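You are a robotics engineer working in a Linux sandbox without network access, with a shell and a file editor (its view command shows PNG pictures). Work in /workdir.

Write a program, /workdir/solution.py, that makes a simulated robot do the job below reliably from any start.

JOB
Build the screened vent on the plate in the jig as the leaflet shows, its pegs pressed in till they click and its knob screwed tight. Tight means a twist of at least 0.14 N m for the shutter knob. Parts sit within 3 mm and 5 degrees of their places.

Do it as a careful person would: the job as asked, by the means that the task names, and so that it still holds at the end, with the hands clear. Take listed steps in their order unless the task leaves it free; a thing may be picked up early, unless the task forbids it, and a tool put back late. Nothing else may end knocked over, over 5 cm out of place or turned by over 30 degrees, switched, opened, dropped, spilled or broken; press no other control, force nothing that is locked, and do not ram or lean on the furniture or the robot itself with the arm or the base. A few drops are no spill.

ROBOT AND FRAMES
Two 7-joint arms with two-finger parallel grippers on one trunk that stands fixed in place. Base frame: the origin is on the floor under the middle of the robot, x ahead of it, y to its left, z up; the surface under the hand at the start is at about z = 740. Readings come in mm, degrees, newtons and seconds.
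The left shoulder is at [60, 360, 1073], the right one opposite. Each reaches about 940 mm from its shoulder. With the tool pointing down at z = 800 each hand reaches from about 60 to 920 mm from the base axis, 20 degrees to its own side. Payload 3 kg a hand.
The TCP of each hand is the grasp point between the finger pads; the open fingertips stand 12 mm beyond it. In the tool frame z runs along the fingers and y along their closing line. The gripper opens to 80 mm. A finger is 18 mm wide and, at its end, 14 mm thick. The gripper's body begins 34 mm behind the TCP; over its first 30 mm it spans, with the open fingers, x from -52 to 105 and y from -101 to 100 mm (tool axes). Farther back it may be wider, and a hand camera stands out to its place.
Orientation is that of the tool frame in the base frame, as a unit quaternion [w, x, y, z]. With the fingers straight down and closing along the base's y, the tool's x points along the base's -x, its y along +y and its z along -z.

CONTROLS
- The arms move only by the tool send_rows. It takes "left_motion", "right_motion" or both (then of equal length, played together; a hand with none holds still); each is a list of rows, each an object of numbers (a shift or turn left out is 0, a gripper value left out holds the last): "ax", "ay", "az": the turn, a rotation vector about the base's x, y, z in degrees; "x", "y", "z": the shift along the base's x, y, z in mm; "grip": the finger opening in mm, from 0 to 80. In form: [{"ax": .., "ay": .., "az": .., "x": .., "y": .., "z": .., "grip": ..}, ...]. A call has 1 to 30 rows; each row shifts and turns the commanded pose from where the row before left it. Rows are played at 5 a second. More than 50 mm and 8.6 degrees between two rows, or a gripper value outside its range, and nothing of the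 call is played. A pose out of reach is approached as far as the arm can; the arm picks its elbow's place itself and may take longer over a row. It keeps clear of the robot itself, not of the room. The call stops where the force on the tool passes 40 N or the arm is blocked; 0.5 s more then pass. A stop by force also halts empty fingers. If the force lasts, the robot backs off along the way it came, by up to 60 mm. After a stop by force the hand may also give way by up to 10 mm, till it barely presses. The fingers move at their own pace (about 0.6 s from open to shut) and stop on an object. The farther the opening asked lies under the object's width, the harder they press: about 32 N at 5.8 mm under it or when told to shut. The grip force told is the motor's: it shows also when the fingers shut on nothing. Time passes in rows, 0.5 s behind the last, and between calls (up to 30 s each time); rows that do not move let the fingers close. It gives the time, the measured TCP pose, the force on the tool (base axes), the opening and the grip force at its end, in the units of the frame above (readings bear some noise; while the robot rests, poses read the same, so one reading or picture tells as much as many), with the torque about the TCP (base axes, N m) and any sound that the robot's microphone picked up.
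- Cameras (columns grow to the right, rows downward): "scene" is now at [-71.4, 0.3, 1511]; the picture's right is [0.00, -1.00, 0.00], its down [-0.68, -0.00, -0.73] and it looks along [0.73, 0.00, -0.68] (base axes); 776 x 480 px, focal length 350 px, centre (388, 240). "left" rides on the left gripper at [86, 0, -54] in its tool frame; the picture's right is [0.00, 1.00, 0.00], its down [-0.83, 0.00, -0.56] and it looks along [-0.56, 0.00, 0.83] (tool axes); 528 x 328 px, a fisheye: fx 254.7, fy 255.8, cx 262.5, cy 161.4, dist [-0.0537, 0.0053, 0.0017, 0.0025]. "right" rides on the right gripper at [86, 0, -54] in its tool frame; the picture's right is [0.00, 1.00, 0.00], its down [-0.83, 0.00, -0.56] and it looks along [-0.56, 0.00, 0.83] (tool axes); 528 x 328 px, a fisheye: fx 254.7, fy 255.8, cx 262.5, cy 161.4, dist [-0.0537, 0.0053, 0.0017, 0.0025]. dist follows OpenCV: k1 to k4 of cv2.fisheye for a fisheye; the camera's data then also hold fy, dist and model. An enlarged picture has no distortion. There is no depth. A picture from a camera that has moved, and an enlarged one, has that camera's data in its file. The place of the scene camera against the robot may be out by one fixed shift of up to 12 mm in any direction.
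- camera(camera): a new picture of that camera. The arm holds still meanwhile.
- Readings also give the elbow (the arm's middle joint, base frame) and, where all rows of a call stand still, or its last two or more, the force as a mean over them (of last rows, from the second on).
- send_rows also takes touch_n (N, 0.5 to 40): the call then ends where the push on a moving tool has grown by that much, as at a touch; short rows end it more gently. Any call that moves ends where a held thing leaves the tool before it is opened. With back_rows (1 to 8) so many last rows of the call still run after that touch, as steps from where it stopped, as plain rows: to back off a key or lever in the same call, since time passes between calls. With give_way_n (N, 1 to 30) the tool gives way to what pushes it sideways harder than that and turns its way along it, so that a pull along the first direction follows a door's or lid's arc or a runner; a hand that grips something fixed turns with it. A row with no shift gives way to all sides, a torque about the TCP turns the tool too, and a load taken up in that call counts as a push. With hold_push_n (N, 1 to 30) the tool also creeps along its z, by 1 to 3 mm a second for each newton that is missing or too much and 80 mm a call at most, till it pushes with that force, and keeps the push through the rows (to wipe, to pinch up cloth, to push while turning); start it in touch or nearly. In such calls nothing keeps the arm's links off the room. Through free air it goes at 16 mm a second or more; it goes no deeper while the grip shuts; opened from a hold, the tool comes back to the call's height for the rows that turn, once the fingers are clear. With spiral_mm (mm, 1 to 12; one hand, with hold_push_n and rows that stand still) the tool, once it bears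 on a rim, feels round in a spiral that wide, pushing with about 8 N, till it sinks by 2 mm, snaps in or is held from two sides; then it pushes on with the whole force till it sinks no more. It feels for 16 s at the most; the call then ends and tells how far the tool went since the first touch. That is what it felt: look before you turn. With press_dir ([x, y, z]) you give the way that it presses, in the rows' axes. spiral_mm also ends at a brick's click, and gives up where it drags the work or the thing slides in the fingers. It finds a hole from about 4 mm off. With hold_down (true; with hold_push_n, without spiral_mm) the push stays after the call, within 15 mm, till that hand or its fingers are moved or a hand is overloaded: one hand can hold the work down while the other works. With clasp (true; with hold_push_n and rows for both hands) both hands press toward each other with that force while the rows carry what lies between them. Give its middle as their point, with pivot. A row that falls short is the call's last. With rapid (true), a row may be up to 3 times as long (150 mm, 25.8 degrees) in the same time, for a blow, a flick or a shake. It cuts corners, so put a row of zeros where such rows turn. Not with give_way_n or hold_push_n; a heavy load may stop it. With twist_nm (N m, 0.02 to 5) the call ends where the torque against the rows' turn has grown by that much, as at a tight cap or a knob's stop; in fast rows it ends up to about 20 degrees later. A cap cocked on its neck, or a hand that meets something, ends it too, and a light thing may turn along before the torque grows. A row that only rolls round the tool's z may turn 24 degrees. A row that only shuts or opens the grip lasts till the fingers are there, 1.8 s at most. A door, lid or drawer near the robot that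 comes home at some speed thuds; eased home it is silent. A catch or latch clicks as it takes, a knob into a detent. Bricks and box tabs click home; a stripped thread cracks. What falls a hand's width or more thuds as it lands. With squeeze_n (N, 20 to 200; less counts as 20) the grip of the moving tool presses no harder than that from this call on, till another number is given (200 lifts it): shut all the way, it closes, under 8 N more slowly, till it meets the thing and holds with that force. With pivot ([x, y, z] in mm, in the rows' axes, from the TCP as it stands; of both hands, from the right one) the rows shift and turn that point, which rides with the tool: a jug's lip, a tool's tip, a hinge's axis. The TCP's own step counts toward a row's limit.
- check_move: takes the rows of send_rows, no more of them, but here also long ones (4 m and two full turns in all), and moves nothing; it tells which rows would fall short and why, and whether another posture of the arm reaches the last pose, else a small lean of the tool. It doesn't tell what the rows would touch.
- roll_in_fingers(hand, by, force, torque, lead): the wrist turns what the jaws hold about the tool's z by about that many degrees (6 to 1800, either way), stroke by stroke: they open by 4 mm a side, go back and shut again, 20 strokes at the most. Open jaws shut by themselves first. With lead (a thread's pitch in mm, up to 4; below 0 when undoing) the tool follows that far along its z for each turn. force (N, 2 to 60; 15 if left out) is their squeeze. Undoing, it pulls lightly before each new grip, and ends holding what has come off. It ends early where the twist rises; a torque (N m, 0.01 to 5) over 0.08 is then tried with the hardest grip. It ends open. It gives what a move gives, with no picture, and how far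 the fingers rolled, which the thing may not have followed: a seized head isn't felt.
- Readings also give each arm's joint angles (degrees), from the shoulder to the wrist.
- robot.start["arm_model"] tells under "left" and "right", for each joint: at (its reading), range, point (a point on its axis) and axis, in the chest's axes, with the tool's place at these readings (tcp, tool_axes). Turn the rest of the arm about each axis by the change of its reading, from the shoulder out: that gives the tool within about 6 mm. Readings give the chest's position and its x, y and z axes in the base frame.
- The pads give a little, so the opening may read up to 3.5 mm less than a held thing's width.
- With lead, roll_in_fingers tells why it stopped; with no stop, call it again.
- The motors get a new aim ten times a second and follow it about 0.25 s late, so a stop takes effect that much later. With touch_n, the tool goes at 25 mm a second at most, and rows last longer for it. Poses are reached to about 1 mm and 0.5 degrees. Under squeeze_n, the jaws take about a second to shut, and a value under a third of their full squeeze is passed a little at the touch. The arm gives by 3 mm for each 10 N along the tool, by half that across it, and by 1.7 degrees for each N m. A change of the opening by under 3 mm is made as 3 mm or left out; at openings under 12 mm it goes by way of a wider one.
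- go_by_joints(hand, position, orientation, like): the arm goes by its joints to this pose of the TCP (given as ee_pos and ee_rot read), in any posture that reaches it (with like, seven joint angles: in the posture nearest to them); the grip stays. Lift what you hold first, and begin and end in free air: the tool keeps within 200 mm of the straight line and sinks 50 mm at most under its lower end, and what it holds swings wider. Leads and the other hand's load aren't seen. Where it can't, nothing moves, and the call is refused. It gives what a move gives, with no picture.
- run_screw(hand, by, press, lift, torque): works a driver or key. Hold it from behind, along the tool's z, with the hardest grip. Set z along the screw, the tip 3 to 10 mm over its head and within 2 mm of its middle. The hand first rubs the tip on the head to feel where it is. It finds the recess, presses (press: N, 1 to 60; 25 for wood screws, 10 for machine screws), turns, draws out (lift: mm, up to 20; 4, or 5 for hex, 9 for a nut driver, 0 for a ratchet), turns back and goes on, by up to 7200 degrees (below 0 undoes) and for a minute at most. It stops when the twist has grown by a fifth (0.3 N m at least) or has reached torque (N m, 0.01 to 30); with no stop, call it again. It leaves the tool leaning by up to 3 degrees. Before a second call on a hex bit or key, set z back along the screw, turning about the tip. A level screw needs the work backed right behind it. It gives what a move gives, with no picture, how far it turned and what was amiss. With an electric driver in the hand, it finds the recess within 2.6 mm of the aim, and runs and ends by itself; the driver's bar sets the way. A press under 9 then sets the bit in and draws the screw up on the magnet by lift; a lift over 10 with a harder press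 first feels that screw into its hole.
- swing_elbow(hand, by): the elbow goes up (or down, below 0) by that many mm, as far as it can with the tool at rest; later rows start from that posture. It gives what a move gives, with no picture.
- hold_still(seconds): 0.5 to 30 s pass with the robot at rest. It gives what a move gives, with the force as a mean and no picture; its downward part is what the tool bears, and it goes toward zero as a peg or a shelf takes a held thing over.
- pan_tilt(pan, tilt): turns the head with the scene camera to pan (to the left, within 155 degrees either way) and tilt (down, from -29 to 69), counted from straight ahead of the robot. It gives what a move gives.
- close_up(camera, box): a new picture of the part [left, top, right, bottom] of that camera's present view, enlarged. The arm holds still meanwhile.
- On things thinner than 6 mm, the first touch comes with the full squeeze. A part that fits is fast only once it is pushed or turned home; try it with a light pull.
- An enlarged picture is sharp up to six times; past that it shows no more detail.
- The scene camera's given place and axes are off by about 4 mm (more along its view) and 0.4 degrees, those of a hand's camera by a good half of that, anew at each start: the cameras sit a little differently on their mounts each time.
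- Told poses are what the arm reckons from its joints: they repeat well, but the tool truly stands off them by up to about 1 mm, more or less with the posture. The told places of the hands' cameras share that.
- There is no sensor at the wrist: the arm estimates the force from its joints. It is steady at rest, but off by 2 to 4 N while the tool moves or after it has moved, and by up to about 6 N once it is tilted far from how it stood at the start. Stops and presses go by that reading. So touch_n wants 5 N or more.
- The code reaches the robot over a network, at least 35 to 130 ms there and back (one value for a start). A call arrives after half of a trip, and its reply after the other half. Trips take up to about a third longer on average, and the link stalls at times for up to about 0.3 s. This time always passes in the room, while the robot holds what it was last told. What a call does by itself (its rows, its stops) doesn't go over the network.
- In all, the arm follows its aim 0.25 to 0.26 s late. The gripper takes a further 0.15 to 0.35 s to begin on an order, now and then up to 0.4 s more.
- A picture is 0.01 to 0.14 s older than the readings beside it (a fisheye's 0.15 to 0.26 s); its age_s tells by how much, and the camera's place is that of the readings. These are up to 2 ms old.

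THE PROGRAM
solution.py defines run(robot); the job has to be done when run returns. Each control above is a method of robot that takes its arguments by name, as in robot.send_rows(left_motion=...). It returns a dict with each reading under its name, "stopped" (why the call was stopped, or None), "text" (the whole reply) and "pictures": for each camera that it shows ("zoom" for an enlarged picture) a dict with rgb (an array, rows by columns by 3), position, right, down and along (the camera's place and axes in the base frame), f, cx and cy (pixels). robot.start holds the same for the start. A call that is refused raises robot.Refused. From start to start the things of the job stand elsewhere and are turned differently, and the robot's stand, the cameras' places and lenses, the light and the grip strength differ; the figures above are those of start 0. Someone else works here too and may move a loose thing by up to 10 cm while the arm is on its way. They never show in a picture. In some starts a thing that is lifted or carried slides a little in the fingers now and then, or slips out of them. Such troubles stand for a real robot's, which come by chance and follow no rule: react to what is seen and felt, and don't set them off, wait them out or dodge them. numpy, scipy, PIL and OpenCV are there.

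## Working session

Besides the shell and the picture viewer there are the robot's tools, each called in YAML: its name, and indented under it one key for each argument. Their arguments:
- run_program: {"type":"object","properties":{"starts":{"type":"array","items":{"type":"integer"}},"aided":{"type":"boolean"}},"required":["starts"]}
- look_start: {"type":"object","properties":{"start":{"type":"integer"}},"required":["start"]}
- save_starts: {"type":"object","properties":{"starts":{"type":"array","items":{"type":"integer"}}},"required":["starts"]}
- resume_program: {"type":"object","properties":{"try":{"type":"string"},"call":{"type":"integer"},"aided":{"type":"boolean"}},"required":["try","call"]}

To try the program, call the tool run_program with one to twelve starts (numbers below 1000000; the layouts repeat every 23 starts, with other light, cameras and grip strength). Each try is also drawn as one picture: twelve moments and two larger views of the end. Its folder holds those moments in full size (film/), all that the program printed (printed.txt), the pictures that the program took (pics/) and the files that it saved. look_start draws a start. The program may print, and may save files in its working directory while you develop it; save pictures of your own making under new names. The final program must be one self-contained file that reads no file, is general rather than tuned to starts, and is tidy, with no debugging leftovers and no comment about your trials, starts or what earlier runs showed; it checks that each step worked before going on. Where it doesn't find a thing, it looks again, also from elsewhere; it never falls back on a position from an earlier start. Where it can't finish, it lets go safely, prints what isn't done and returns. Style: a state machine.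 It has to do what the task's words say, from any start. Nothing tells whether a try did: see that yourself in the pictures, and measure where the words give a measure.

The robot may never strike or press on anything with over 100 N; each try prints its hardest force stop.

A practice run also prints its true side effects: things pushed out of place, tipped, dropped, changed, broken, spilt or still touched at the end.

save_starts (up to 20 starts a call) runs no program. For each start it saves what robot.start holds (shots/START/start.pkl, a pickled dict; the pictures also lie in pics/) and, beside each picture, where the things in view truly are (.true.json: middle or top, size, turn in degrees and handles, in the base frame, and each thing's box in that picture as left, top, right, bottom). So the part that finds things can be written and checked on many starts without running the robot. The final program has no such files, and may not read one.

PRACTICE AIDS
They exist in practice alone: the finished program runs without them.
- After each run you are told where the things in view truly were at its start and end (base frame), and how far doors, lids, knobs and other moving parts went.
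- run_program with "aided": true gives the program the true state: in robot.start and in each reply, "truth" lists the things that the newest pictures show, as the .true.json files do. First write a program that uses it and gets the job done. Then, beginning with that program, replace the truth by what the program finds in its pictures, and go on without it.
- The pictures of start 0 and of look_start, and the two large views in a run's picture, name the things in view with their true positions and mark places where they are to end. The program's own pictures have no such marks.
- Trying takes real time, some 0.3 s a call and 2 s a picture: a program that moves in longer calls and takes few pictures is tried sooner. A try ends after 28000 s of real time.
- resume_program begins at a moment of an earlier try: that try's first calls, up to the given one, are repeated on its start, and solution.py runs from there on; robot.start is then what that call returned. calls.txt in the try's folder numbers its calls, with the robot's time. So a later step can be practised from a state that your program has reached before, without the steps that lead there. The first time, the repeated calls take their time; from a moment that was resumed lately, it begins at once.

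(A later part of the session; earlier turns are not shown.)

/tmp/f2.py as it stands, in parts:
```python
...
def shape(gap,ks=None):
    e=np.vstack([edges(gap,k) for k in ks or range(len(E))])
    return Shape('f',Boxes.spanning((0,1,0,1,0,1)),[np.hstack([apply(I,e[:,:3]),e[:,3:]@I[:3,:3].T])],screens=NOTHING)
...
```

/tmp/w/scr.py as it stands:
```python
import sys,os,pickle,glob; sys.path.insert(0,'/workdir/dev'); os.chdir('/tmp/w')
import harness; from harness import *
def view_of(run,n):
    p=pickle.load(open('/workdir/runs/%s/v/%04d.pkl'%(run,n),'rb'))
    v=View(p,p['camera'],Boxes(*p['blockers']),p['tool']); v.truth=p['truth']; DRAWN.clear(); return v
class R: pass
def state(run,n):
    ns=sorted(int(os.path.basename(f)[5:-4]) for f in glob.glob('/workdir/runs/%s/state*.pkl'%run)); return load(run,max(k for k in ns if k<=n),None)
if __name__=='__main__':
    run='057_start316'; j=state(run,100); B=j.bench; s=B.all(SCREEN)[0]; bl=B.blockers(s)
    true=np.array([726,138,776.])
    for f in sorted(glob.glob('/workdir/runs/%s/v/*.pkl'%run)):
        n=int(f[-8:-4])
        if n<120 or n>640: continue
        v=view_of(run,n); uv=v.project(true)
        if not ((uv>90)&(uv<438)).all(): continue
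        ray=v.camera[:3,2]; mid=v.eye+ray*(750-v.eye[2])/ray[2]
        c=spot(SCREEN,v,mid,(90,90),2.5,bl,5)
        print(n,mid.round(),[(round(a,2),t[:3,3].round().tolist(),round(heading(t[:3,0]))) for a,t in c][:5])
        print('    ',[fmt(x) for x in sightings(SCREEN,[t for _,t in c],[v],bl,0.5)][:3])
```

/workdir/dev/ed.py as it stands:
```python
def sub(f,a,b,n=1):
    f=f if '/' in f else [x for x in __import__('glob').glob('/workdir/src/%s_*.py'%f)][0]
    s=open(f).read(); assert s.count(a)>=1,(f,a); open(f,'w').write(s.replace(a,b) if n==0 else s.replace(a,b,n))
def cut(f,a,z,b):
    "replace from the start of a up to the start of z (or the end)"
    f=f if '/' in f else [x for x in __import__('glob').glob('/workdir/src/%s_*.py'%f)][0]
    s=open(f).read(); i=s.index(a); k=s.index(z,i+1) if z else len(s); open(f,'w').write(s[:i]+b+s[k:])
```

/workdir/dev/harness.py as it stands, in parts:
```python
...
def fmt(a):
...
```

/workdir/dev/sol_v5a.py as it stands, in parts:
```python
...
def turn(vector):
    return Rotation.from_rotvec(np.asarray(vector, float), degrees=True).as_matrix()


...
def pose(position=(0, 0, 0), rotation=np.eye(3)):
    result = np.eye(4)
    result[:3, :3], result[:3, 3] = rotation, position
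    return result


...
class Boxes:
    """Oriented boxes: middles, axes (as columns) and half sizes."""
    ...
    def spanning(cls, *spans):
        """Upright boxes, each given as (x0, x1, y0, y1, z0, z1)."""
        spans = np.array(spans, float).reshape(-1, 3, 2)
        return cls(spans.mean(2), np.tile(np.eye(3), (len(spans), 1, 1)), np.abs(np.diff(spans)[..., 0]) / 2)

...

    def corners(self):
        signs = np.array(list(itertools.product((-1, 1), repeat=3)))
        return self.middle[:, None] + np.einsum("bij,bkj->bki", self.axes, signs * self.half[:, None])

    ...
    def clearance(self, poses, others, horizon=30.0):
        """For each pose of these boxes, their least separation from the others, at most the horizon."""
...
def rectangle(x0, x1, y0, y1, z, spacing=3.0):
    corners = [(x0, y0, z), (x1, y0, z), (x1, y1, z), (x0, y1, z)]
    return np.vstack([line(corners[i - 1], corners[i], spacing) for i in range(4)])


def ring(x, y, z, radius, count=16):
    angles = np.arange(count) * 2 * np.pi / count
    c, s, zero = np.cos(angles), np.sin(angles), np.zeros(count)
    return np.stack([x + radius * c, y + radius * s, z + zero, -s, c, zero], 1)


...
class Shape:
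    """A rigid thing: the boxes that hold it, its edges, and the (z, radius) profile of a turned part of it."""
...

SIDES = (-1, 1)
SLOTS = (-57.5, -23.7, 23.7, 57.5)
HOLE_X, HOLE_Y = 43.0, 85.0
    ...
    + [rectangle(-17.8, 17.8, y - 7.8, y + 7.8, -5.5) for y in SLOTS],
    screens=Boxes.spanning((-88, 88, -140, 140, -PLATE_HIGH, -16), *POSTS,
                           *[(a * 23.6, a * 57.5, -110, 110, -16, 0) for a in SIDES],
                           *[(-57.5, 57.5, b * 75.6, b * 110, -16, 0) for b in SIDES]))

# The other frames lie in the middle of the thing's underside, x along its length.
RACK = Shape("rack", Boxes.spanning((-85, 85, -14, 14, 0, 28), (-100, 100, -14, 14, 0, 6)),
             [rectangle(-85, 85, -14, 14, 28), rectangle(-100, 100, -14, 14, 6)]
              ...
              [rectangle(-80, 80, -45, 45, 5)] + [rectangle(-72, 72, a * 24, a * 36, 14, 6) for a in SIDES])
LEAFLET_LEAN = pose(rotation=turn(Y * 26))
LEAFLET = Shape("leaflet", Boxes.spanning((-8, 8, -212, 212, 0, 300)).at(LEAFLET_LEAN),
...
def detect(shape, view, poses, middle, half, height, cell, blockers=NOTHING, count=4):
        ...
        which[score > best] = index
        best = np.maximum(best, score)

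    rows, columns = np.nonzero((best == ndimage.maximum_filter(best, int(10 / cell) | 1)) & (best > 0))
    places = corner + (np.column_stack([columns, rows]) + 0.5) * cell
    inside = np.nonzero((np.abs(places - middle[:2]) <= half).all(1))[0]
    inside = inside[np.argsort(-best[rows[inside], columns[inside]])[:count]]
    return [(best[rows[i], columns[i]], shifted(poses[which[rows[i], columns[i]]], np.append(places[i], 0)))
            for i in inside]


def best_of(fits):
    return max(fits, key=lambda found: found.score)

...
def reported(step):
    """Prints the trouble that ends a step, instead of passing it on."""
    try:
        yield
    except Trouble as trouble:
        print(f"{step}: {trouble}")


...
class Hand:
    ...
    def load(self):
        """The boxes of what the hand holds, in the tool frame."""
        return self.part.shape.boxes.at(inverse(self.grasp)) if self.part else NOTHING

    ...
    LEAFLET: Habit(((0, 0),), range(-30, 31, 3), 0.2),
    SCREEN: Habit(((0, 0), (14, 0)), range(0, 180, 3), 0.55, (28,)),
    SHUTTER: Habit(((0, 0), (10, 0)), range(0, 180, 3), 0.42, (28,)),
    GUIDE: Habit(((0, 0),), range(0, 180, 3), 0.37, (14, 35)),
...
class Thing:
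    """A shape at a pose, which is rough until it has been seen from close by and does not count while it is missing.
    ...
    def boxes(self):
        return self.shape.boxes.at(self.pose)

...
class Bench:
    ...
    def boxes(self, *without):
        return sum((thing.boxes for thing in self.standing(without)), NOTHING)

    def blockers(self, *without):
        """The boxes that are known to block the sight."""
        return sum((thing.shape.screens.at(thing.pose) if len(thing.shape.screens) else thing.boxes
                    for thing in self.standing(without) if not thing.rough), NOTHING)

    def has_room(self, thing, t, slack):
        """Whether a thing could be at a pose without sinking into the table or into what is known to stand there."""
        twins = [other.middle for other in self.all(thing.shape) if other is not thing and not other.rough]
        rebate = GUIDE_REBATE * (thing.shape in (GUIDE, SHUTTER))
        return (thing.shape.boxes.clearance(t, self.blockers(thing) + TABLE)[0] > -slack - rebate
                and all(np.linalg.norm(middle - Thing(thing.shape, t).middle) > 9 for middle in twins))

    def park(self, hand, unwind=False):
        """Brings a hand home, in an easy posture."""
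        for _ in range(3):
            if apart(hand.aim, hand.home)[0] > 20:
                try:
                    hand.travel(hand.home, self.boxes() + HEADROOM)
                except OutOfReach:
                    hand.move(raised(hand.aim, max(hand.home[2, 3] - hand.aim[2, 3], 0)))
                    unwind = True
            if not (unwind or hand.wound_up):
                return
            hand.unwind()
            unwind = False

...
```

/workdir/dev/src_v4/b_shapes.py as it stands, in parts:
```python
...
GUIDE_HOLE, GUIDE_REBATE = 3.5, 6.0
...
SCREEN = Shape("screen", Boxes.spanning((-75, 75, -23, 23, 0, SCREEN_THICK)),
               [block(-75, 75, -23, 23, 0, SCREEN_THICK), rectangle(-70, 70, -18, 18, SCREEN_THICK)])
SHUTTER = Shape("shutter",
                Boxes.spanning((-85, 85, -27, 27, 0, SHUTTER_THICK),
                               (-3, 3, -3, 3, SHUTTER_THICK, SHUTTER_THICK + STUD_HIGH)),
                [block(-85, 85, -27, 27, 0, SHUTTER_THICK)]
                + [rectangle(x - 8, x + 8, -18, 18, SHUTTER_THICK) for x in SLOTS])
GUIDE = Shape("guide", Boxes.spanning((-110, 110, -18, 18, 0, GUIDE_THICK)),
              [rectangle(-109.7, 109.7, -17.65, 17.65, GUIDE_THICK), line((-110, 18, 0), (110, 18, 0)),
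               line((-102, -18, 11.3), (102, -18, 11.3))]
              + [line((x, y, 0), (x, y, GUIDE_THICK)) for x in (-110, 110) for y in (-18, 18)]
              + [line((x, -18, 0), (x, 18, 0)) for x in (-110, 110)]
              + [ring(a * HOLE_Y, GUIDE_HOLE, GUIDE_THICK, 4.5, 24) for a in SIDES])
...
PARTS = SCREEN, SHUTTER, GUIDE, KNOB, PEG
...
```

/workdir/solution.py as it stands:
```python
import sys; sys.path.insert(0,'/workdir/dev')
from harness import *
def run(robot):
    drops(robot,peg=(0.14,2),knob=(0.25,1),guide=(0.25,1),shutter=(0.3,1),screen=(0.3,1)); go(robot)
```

```bash
cd /workdir && cat > /tmp/w/e5.py <<'EOF'
from ed import *
sub('b','''SIDES = (-1, 1)
''','''def rooted(*spans):
    """The boxes of a fixture, drawn down into the table so that nothing fits under them."""
    return Boxes.spanning(*[(*span[:4], span[4] - 30, span[5]) for span in spans])


SIDES = (-1, 1)
''')
sub('b','''    screens=Boxes.spanning((-88, 88, -140, 140, -PLATE_HIGH, -16), *POSTS,
                           *[(a * 23.6, a * 57.5, -110, 110, -16, 0) for a in SIDES],
                           *[(-57.5, 57.5, b * 75.6, b * 110, -16, 0) for b in SIDES]))''',
'''    screens=rooted((-88, 88, -140, 140, -PLATE_HIGH, -16), *POSTS,
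                   *[(a * 23.6, a * 57.5, -110, 110, -16, 0) for a in SIDES],
                   *[(-57.5, 57.5, b * 75.6, b * 110, -16, 0) for b in SIDES]))''')
cut('b','RACK = Shape(','LEAFLET_LEAN =','''RACK_SPANS = (-85, 85, -14, 14, 0, 28), (-100, 100, -14, 14, 0, 6)
RACK = Shape("rack", Boxes.spanning(*RACK_SPANS),
             [rectangle(-85, 85, -14, 14, 28), rectangle(-100, 100, -14, 14, 6)]
             + [ring(x, 0, 28, 4.6, 10) for x in (-67.5, -22.5, 22.5, 67.5)], screens=rooted(*RACK_SPANS))
STAND_SPANS = (-80, 80, -45, 45, 0, 5), *[(-72, 72, a * 24, a * 36, 5, 14) for a in SIDES]
STAND = Shape("stand", Boxes.spanning(*STAND_SPANS),
              [rectangle(-80, 80, -45, 45, 5)] + [rectangle(-72, 72, a * 24, a * 36, 14, 6) for a in SIDES],
              screens=rooted(*STAND_SPANS))
''')
sub('e','0.55, (28,)),','0.55, (28, 36)),')
sub('e','0.42, (28,)),','0.42, (28, 36)),')
sub('c','''            for i in inside]



def best_of''','''            for i in inside]


def best_of''')
EOF
cat dev/ed.py; cp -r src dev/src_v5a; PYTHONPATH=dev python /tmp/w/e5.py; diff -r src dev/src_v5a | head -60
```

```text
def sub(f,a,b,n=1):
    f=f if '/' in f else [x for x in __import__('glob').glob('/workdir/src/%s_*.py'%f)][0]
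    s=open(f).read(); assert s.count(a)>=1,(f,a); open(f,'w').write(s.replace(a,b) if n==0 else s.replace(a,b,n))
def cut(f,a,z,b):
    "replace from the start of a up to the start of z (or the end)"
    f=f if '/' in f else [x for x in __import__('glob').glob('/workdir/src/%s_*.py'%f)][0]
    s=open(f).read(); i=s.index(a); k=s.index(z,i+1) if z else len(s); open(f,'w').write(s[:i]+b+s[k:])
diff -r src/b_shapes.py dev/src_v5a/b_shapes.py
65,69d64
< def rooted(*spans):
<     """The boxes of a fixture, drawn down into the table so that nothing fits under them."""
<     return Boxes.spanning(*[(*span[:4], span[4] - 30, span[5]) for span in spans])
< 
< 
89,91c84,86
<     screens=rooted((-88, 88, -140, 140, -PLATE_HIGH, -16), *POSTS,
<                    *[(a * 23.6, a * 57.5, -110, 110, -16, 0) for a in SIDES],
<                    *[(-57.5, 57.5, b * 75.6, b * 110, -16, 0) for b in SIDES]))
---
>     screens=Boxes.spanning((-88, 88, -140, 140, -PLATE_HIGH, -16), *POSTS,
>                            *[(a * 23.6, a * 57.5, -110, 110, -16, 0) for a in SIDES],
>                            *[(-57.5, 57.5, b * 75.6, b * 110, -16, 0) for b in SIDES]))
94,95c89
< RACK_SPANS = (-85, 85, -14, 14, 0, 28), (-100, 100, -14, 14, 0, 6)
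< RACK = Shape("rack", Boxes.spanning(*RACK_SPANS),
---
> RACK = Shape("rack", Boxes.spanning((-85, 85, -14, 14, 0, 28), (-100, 100, -14, 14, 0, 6)),
97,101c91,93
<              + [ring(x, 0, 28, 4.6, 10) for x in (-67.5, -22.5, 22.5, 67.5)], screens=rooted(*RACK_SPANS))
< STAND_SPANS = (-80, 80, -45, 45, 0, 5), *[(-72, 72, a * 24, a * 36, 5, 14) for a in SIDES]
< STAND = Shape("stand", Boxes.spanning(*STAND_SPANS),
<               [rectangle(-80, 80, -45, 45, 5)] + [rectangle(-72, 72, a * 24, a * 36, 14, 6) for a in SIDES],
<               screens=rooted(*STAND_SPANS))
---
>              + [ring(x, 0, 28, 4.6, 10) for x in (-67.5, -22.5, 22.5, 67.5)])
> STAND = Shape("stand", Boxes.spanning((-80, 80, -45, 45, 0, 5), *[(-72, 72, a * 24, a * 36, 5, 14) for a in SIDES]),
>               [rectangle(-80, 80, -45, 45, 5)] + [rectangle(-72, 72, a * 24, a * 36, 14, 6) for a in SIDES])
diff -r src/c_vision.py dev/src_v5a/c_vision.py
166a167
> 
diff -r src/e_bench.py dev/src_v5a/e_bench.py
25,26c25,26
<     SCREEN: Habit(((0, 0), (14, 0)), range(0, 180, 3), 0.55, (28, 36)),
<     SHUTTER: Habit(((0, 0), (10, 0)), range(0, 180, 3), 0.42, (28, 36)),
---
>     SCREEN: Habit(((0, 0), (14, 0)), range(0, 180, 3), 0.55, (28,)),
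>     SHUTTER: Habit(((0, 0), (10, 0)), range(0, 180, 3), 0.42, (28,)),
```

```bash
cd /workdir && cp dev/src_v5a/b_shapes.py src/b_shapes.py && cat > /tmp/w/e6.py <<'EOF'
from ed import *
sub('a','''    def corners(self):
        signs''','''    def deepened(self, by):
        return Boxes(self.middle - self.axes[..., 2] * by / 2, self.axes, self.half + Z * by / 2)

    def corners(self):
        signs''')
cut('e','    def has_room(','    def park(','''    def has_room(self, thing, t, slack):
        """Whether a thing could be at a pose without sinking into what is known to be there, or under a fixture."""
        fixtures = self.blockers(thing, *(part for part in self.things if part.shape in PARTS))
        solid = self.blockers(thing) + fixtures.deepened(30) + TABLE
        twins = [other.middle for other in self.all(thing.shape) if other is not thing and not other.rough]
        rebate = GUIDE_REBATE * (thing.shape in (GUIDE, SHUTTER))
        return (thing.shape.boxes.clearance(t, solid)[0] > -slack - rebate
                and all(np.linalg.norm(middle - Thing(thing.shape, t).middle) > 9 for middle in twins))

''')
EOF
PYTHONPATH=dev python /tmp/w/e6.py && cat > /tmp/w/scr3.py <<'EOF'
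from scr import *
j=state('057_start316',100); B=j.bench; s=B.all(SCREEN)[0]
for p,y in (((827.3,186.9,736.7),0),((787.9,334.8,740.1),90),((787.6,324.2,737),90),((743.8,2.6,740.3),90),((810,288,754),0),((810,70,762.5),90),((810,70,759.5),90)):
    print(p,B.has_room(s,pose(p,turn(Z*y)),6),B.has_room(s,pose(p,turn(Z*y)),14))
# every measured loose part in saved states must still have room
import collections
bad=n=0
for d in sorted(glob.glob('/workdir/runs/05[67]_*')):
    run=os.path.basename(d)
    for f in sorted(glob.glob(d+'/state*.pkl')):
        j=load(run,int(os.path.basename(f)[5:-4]),None); B=j.bench
        for t in B.things:
            if not t.missing and not t.rough and not t.started:
                n+=1
                if not B.has_room(t,t.pose,6): bad+=1; print(run,os.path.basename(f),fmt(t)) if bad<14 else None
print(n,bad)
EOF
cd /tmp/w && python scr3.py 2>&1 | cut -c1-200 | tail -24
```

```text
(827.3, 186.9, 736.7) False False
(787.9, 334.8, 740.1) False True
(787.6, 324.2, 737) False False
(743.8, 2.6, 740.3) False False
(810, 288, 754) True True
(810, 70, 762.5) True True
(810, 70, 759.5) True True
056_start300 state414.pkl jig<808.9 -31.8 768.0 y0.0 z[0.0, 0.0, 1.0]>
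056_start300 state435.pkl jig<808.9 -31.8 768.0 y0.0 z[0.0, 0.0, 1.0]>
056_start300 state446.pkl jig<808.9 -31.8 768.0 y0.0 z[0.0, 0.0, 1.0]>
056_start300 state452.pkl jig<808.9 -31.8 768.0 y0.0 z[0.0, 0.0, 1.0]>
056_start300 state471.pkl jig<808.9 -31.8 768.0 y0.0 z[0.0, 0.0, 1.0]>
056_start300 state484.pkl jig<808.9 -31.8 768.0 y0.0 z[0.0, 0.0, 1.0]>
056_start300 state490.pkl jig<808.9 -31.8 768.0 y0.0 z[0.0, 0.0, 1.0]>
056_start300 state533.pkl jig<808.9 -31.8 768.0 y0.0 z[0.0, 0.0, 1.0]>
056_start300 state544.pkl jig<808.9 -31.8 768.0 y0.0 z[0.0, 0.0, 1.0]>
056_start300 state549.pkl jig<808.9 -31.8 768.0 y0.0 z[0.0, 0.0, 1.0]>
056_start300 state577.pkl jig<808.9 -31.8 768.0 y0.0 z[0.0, 0.0, 1.0]>
056_start300 state586.pkl jig<808.9 -31.8 768.0 y0.0 z[0.0, 0.0, 1.0]>
056_start300 state714.pkl jig<808.9 -31.8 768.0 y0.0 z[0.0, 0.0, 1.0]>
5162 368
```

```bash
cd /tmp/w && sed -i 's/if not t.missing and not t.rough and not t.started:/if not t.missing and not t.rough and not t.started and t.shape is not JIG:/' scr3.py && python scr3.py 2>&1 | cut -c1-200 | tail -n +8
```

```text
057_start316 state180.pkl screen<826.0 186.9 740.0 y-0.2 z[0.0, -0.0, 1.0]>
057_start316 state360.pkl screen<787.9 334.8 740.1 y89.9 z[-0.01, -0.01, 1.0]>
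057_start316 state411.pkl screen<787.4 325.3 740.0 y89.9 z[-0.0, -0.0, 1.0]>
057_start316 state488.pkl screen<787.7 325.1 740.0 y90.0 z[-0.0, 0.0, 1.0]>
4430 4
```

```bash
cd /workdir && for s in 312 318 321 322; do echo == $s; awk '/DROP shutter/{f=1} f{print} /STATE CLEAR/{if(f) exit}' runs/057_start$s/log.txt | grep -E "DROP|TROUBLE|STATE|seen [12]|holds" | sed -E 's/ +/ /g; s/\.0([],])/\1/g' | awk '{k=$0; sub(/^ ?[0-9]+ /,"",k); if(k!=p) print; p=k}' | cut -c1-150 | head -15; done
```

```text
== 312
 145 DROP shutter <693.8 247.8 818.0 y-65.8 z[-0.18, 0.43, -0.89]>
 145 TROUBLE dropped shutter
 150 seen 1 None [725, 318, 751] yaw93.0 tilt0 [740, 762]
 154 seen 1 Fit 0.59/0.65 <740.5 -335.3 739.6 y-0.2 z[0, -0, 1]> [741, -334, 749] yaw-1.0 tilt0 [740, 758]
 156 seen 2 Fit 0.58/0.63 <740.3 -335.2 739.5 y-0.2 z[0, -0, 1]> [741, -334, 749] yaw-1.0 tilt0 [740, 758]
 158 seen 1 Fit 0.68/0.77 <704.0 -228.7 739.5 y-0.8 z[0.01, -0.08, 1]> [704, -229, 749] yaw-1.0 tilt0 [740, 758]
 160 seen 2 Fit 0.55/0.64 <704.0 -228.6 738.3 y-0.8 z[0.01, -0.08, 1]> [704, -229, 749] yaw-1.0 tilt0 [740, 758]
 162 seen 1 Fit 0.75/0.78 <647.4 -108.1 739.7 y0.0 z[-0, 0, 1]> [648, -108, 758] yaw51.0 tilt0 [740, 777]
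 164 seen 2 Fit 0.72/0.73 <647.2 -108.0 739.6 y0.0 z[-0, -0, 1]> [648, -108, 758] yaw51.0 tilt0 [740, 777]
 166 seen 1 Fit 0.62/0.69 <561.8 -105.2 748.5 y-53.0 z[0.6, -0.79, 0.14]> [554, -93, 747] yaw-178.0 tilt82 [734, 759]
 168 seen 2 Fit 0.64/0.67 <562.3 -105.1 749.6 y-52.9 z[0.6, -0.79, 0.14]> [554, -93, 747] yaw-178.0 tilt82 [734, 759]
 170 seen 1 Fit 0.71/0.75 <583.8 -46.0 747.5 y8.8 z[0.98, 0.15, 0.14]> [571, -48, 747] yaw-116.0 tilt82 [734, 759]
 172 seen 2 Fit 0.59/0.63 <584.2 -45.9 748.1 y8.9 z[0.98, 0.15, 0.14]> [571, -48, 747] yaw-116.0 tilt82 [734, 759]
 175 seen 1 Fit 0.62/0.65 <632.6 174.8 747.2 y-18.3 z[0.94, -0.31, 0.14]> [619, 179, 747] yaw-143.0 tilt82 [734, 759]
 177 seen 2 Fit 0.48/0.49 <633.3 174.8 750.2 y-18.1 z[0.94, -0.31, 0.14]> [619, 179, 747] yaw-143.0 tilt82 [734, 759]
== 318
 153 DROP shutter <748.9 92.0 825.9 y59.7 z[-0.23, -0.44, -0.87]>
 153 TROUBLE dropped shutter
 158 seen 1 None [700, 46, 758] yaw-18.0 tilt0 [740, 777]
 161 seen 1 Fit 0.52/0.62 <733.3 -383.1 739.6 y20.6 z[0, -0, 1]> [734, -381, 749] yaw21.0 tilt0 [740, 758]
 163 seen 2 Fit 0.52/0.58 <733.4 -382.8 739.8 y20.7 z[0, -0, 1]> [734, -381, 749] yaw21.0 tilt0 [740, 758]
 165 seen 1 Fit 0.64/0.72 <796.9 -229.2 739.0 y-6.9 z[0, -0, 1]> [797, -227, 749] yaw-7.0 tilt0 [740, 758]
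 167 seen 2 Fit 0.60/0.69 <796.8 -229.2 739.4 y-6.9 z[0, -0, 1]> [797, -227, 749] yaw-7.0 tilt0 [740, 758]
 170 seen 1 Fit 0.86/0.90 <700.5 46.2 738.7 y0.0 z[-0.04, -0.01, 1]> [700, 46, 758] yaw-18.0 tilt0 [740, 777]
 172 seen 2 Fit 0.72/0.73 <697.4 42.4 739.5 y0.1 z[0.06, 0.11, 0.99]> [700, 46, 758] yaw-18.0 tilt0 [740, 777]
 175 seen 1 Fit 0.68/0.71 <575.4 -32.0 747.9 y-20.6 z[0.93, -0.35, 0.14]> [562, -25, 747] yaw-146.0 tilt82 [734, 759]
 177 seen 2 Fit 0.66/0.68 <575.9 -31.9 749.4 y-20.7 z[0.93, -0.35, 0.14]> [562, -25, 747] yaw-146.0 tilt82 [734, 759]
 180 seen 1 Fit 0.34/0.43 <626.1 73.7 754.8 y0.2 z[-0.19, -0.01, -0.98]> [611, 81, 747] yaw-154.0 tilt82 [734, 759]
 182 seen 2 Fit 0.34/0.38 <643.2 37.3 752.0 y85.2 z[0.08, 0.98, 0.17]> [643, 21, 747] yaw-151.0 tilt82 [734, 759]
 185 seen 1 Fit 0.62/0.64 <592.7 -123.6 748.6 y-151.0 z[-0.87, -0.48, 0.14]> [605, -115, 747] yaw84.0 tilt82 [734, 759]
 187 seen 2 Fit 0.61/0.64 <592.4 -123.6 747.9 y-151.0 z[-0.87, -0.48, 0.14]> [605, -115, 747] yaw84.0 tilt82 [734, 759]
== 321
 143 DROP shutter <793.9 330.1 816.0 y-109.6 z[0.18, 0.38, -0.91]>
 143 TROUBLE dropped shutter
 147 seen 1 Fit 0.43/0.48 <827.9 359.4 750.4 y52.3 z[0.08, 0.1, 0.99]> [838, 374, 762] yaw53.0 tilt8 [740, 784]
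 149 seen 2 Fit 0.75/0.76 <838.2 373.0 750.6 y53.1 z[0.01, 0.11, 0.99]> [838, 374, 762] yaw53.0 tilt8 [740, 784]
 152 seen 1 Fit 0.59/0.66 <808.2 -267.8 739.7 y14.1 z[0, -0, 1]> [808, -268, 749] yaw14.0 tilt0 [740, 758]
 154 seen 2 Fit 0.58/0.61 <808.6 -268.0 740.0 y14.1 z[-0, -0, 1]> [808, -268, 749] yaw14.0 tilt0 [740, 758]
 156 seen 1 Fit 0.67/0.80 <802.7 -166.0 739.8 y0.7 z[0, -0.12, 0.99]> [802, -168, 749] yaw1.0 tilt0 [740, 758]
 158 seen 2 Fit 0.59/0.70 <802.3 -167.9 740.2 y0.7 z[-0, -0, 1]> [802, -168, 749] yaw1.0 tilt0 [740, 758]
 160 seen 1 Fit 0.82/0.85 <678.2 -82.3 739.4 y-0.1 z[0, 0, 1]> [678, -83, 758] yaw16.0 tilt0 [740, 777]
 162 seen 2 Fit 0.60/0.62 <678.5 -82.3 740.7 y0.0 z[-0, 0, 1]> [678, -83, 758] yaw16.0 tilt0 [740, 777]
 164 seen 1 Fit 0.62/0.69 <618.0 -76.2 749.2 y-109.9 z[-0.33, -0.92, 0.2]> [623, -63, 747] yaw124.0 tilt82 [734, 759]
 166 seen 2 Fit 0.55/0.59 <618.1 -76.1 748.6 y-110.7 z[-0.35, -0.93, 0.14]> [623, -63, 747] yaw124.0 tilt82 [734, 759]
 169 seen 1 Fit 0.53/0.55 <588.9 23.7 747.3 y-220.4 z[-0.74, 0.63, 0.21]> [602, 14, 747] yaw-95.0 tilt82 [734, 759]
 171 seen 2 Fit 0.45/0.49 <589.8 23.3 748.3 y-219.6 z[-0.76, 0.63, 0.14]> [602, 14, 747] yaw-95.0 tilt82 [734, 759]
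 174 seen 1 Fit 0.68/0.74 <604.2 -148.5 747.6 y-93.5 z[-0.06, -0.99, 0.14]> [605, -134, 747] yaw31.0 tilt82 [734, 759]
== 322
 159 DROP shutter <720.8 203.8 816.0 y-13.4 z[-0.43, 0.19, -0.88]>
 159 TROUBLE dropped shutter
 163 seen 1 None [694, 271, 758] yaw138.0 tilt12 [740, 776]
 166 seen 1 Fit 0.63/0.65 <843.4 -380.2 739.7 y-232.3 z[0, 0, 1]> [844, -379, 749] yaw128.0 tilt0 [740, 758]
 168 seen 2 Fit 0.64/0.66 <843.2 -380.0 739.2 y-232.2 z[-0, 0, 1]> [844, -379, 749] yaw128.0 tilt0 [740, 758]
 170 seen 1 Fit 0.71/0.75 <777.2 -210.8 739.2 y-4.3 z[0, -0, 1]> [777, -210, 749] yaw-4.0 tilt0 [740, 758]
 172 seen 2 Fit 0.63/0.69 <777.1 -211.0 738.5 y-4.3 z[-0, -0, 1]> [777, -210, 749] yaw-4.0 tilt0 [740, 758]
 174 seen 1 Fit 0.63/0.64 <656.3 -303.1 739.0 y0.0 z[0, -0, 1]> [657, -303, 758] yaw-9.0 tilt0 [740, 777]
 176 seen 2 Fit 0.63/0.64 <656.7 -303.2 740.0 y-0.0 z[0, -0, 1]> [657, -303, 758] yaw-9.0 tilt0 [740, 777]
 178 seen 1 Fit 0.62/0.71 <568.7 -96.4 748.2 y-260.8 z[-0.16, 0.98, 0.14]> [571, -111, 747] yaw-136.0 tilt82 [734, 759]
 180 seen 2 Fit 0.52/0.60 <567.8 -96.1 746.3 y-260.8 z[-0.16, 0.98, 0.14]> [571, -111, 747] yaw-136.0 tilt82 [734, 759]
 183 seen 1 Fit 0.67/0.72 <600.4 158.8 748.3 y-54.4 z[0.58, -0.81, 0.14]> [593, 170, 747] yaw-179.0 tilt82 [734, 759]
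 185 seen 2 Fit 0.65/0.67 <600.7 158.7 749.0 y-54.3 z[0.58, -0.8, 0.14]> [593, 170, 747] yaw-179.0 tilt82 [734, 759]
 188 seen 1 Fit 0.65/0.68 <576.9 -172.7 747.2 y-210.8 z[-0.85, 0.51, 0.14]> [591, -180, 747] yaw-86.0 tilt82 [734, 759]
 190 seen 2 Fit 0.53/0.58 <578.3 -172.9 750.1 y-210.9 z[-0.85, 0.51, 0.14]> [591, -180, 747] yaw-86.0 tilt82 [734, 759]
```

```bash
cd /workdir && for s in 312 318 321 322; do echo == $s; grep -E "TROUBLE|STATE|seen [12]|holds|measure shutter" runs/057_start$s/log.txt | grep -B6 -m1 "shutter is no longer" | sed -E 's/ +/ /g; s/\.0([],])/\1/g' | cut -c1-160; done
```

```text
== 312
 188 STATE SHUTTER
 188 measure shutter<724.9 317.6 740.0 y-267.5 z[0, -0, 1]>
 190 seen 1 Fit 0.66/0.67 <725.2 317.7 740.5 y-267.5 z[0, -0, 1]> [725, 318, 751] yaw93.0 tilt0 [740, 762]
 192 seen 2 Fit 0.65/0.66 <725.0 317.8 740.1 y-267.2 z[0, -0, 1]> [725, 318, 751] yaw93.0 tilt0 [740, 762]
 195 measure shutter<725.0 317.8 740.0 y-267.2 z[0, -0, 1]>
 198 seen 1 None [685, 388, 751] yaw93.0 tilt0 [740, 762]
 198 TROUBLE the shutter is no longer where it was
== 318
 309 STATE SHUTTER
 309 measure shutter<643.8 112.9 746.6 y22.7 z[-0.11, 0.27, 0.96]>
 314 seen 1 Fit 0.69/0.70 <643.9 112.8 746.2 y22.8 z[-0.1, 0.26, 0.96]> [643, 116, 759] yaw23.0 tilt18 [740, 777]
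 316 seen 2 Fit 0.67/0.67 <643.8 112.7 746.4 y22.7 z[-0.11, 0.27, 0.96]> [643, 116, 759] yaw23.0 tilt18 [740, 777]
 319 measure shutter<643.8 112.7 746.4 y22.7 z[-0.11, 0.27, 0.96]>
 322 seen 1 None [657, 187, 751] yaw25.0 tilt0 [740, 762]
 322 TROUBLE the shutter is no longer where it was
== 321
 181 STATE SHUTTER
 181 measure shutter<838.2 373.0 750.6 y53.1 z[0.01, 0.11, 0.99]>
 183 seen 1 Fit 0.74/0.75 <837.9 373.0 750.7 y53.1 z[-0, 0.11, 0.99]> [838, 374, 762] yaw53.0 tilt8 [740, 784]
 185 seen 2 Fit 0.74/0.75 <838.0 373.2 750.5 y53.0 z[0.01, 0.11, 0.99]> [838, 374, 762] yaw53.0 tilt8 [740, 784]
 187 measure shutter<838.0 373.2 750.5 y53.0 z[0.01, 0.11, 0.99]>
 189 seen 1 None [827, 447, 751] yaw48.0 tilt0 [740, 762]
 189 TROUBLE the shutter is no longer where it was
== 322
 200 STATE SHUTTER
 200 measure shutter<694.8 272.5 745.9 y-221.7 z[-0.16, -0.15, 0.98]>
 202 seen 1 Fit 0.74/0.75 <694.8 272.1 745.8 y-221.9 z[-0.16, -0.15, 0.98]> [694, 271, 758] yaw138.0 tilt12 [740, 776]
 204 seen 2 Fit 0.69/0.71 <694.7 272.5 745.6 y-221.7 z[-0.16, -0.15, 0.98]> [694, 271, 758] yaw138.0 tilt12 [740, 776]
 206 measure shutter<694.7 272.5 745.6 y-221.7 z[-0.16, -0.15, 0.98]>
 208 seen 1 None [661, 199, 751] yaw136.0 tilt0 [740, 762]
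 208 TROUBLE the shutter is no longer where it was
```

```bash
cd /workdir && cat > /tmp/w/e7.py <<'EOF'
from ed import *
sub('d','''    """Prints the trouble that ends a step, instead of passing it on."""
    try:
        yield
    except Trouble as trouble:''','''    """Prints the trouble that ends a step, or the sum that had no solution, instead of passing it on."""
    try:
        yield
    except (Trouble, ValueError) as trouble:''')
sub('d','or the sum that had no solution','or the calculation that had no solution')
EOF
PYTHONPATH=dev python /tmp/w/e7.py && python dev/build.py && cp solution.py dev/sol_v5.py && rm -rf dev/src_v5 && cp -r src dev/src_v5 && python -m pyflakes solution.py 2>&1 | head; python -c "import solution" && grep -nE "open\(|pickle|import |truth|start [0-9]|trial|earlier run|TODO|print\(" solution.py; grep -nE "^\s*#" solution.py; rm -rf __pycache__
```

```text
2080 lines
python3.13: No module named pyflakes
6:import collections
7:import contextlib
8:import enum
9:import itertools
10:from typing import NamedTuple
12:import cv2
13:import numpy as np
14:from scipy import fft, ndimage
15:from scipy.spatial.transform import Rotation
532:        print(f"{step}: {trouble}")
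2076:        print("Not done: " + ", ".join(left) if left else "The vent is built.")
17:# ---------------------------------------------------------------- geometry
185:# ---------------------------------------------------------------- shapes
256:# The jig's frame lies in the middle of the plate's top, x across the plate and away from the robot.
271:# The other frames lie in the middle of the thing's underside, x along its length.
298:# A peg's frame lies in the middle of its head, z pointing away from its tip.
318:# The hand's shapes are given in the tool frame.
346:# ---------------------------------------------------------------- vision
515:# ---------------------------------------------------------------- arms
770:# ---------------------------------------------------------------- what stands on the bench
1103:# ---------------------------------------------------------------- grasps
1242:# ---------------------------------------------------------------- taking and putting down
1620:# ---------------------------------------------------------------- the job
```

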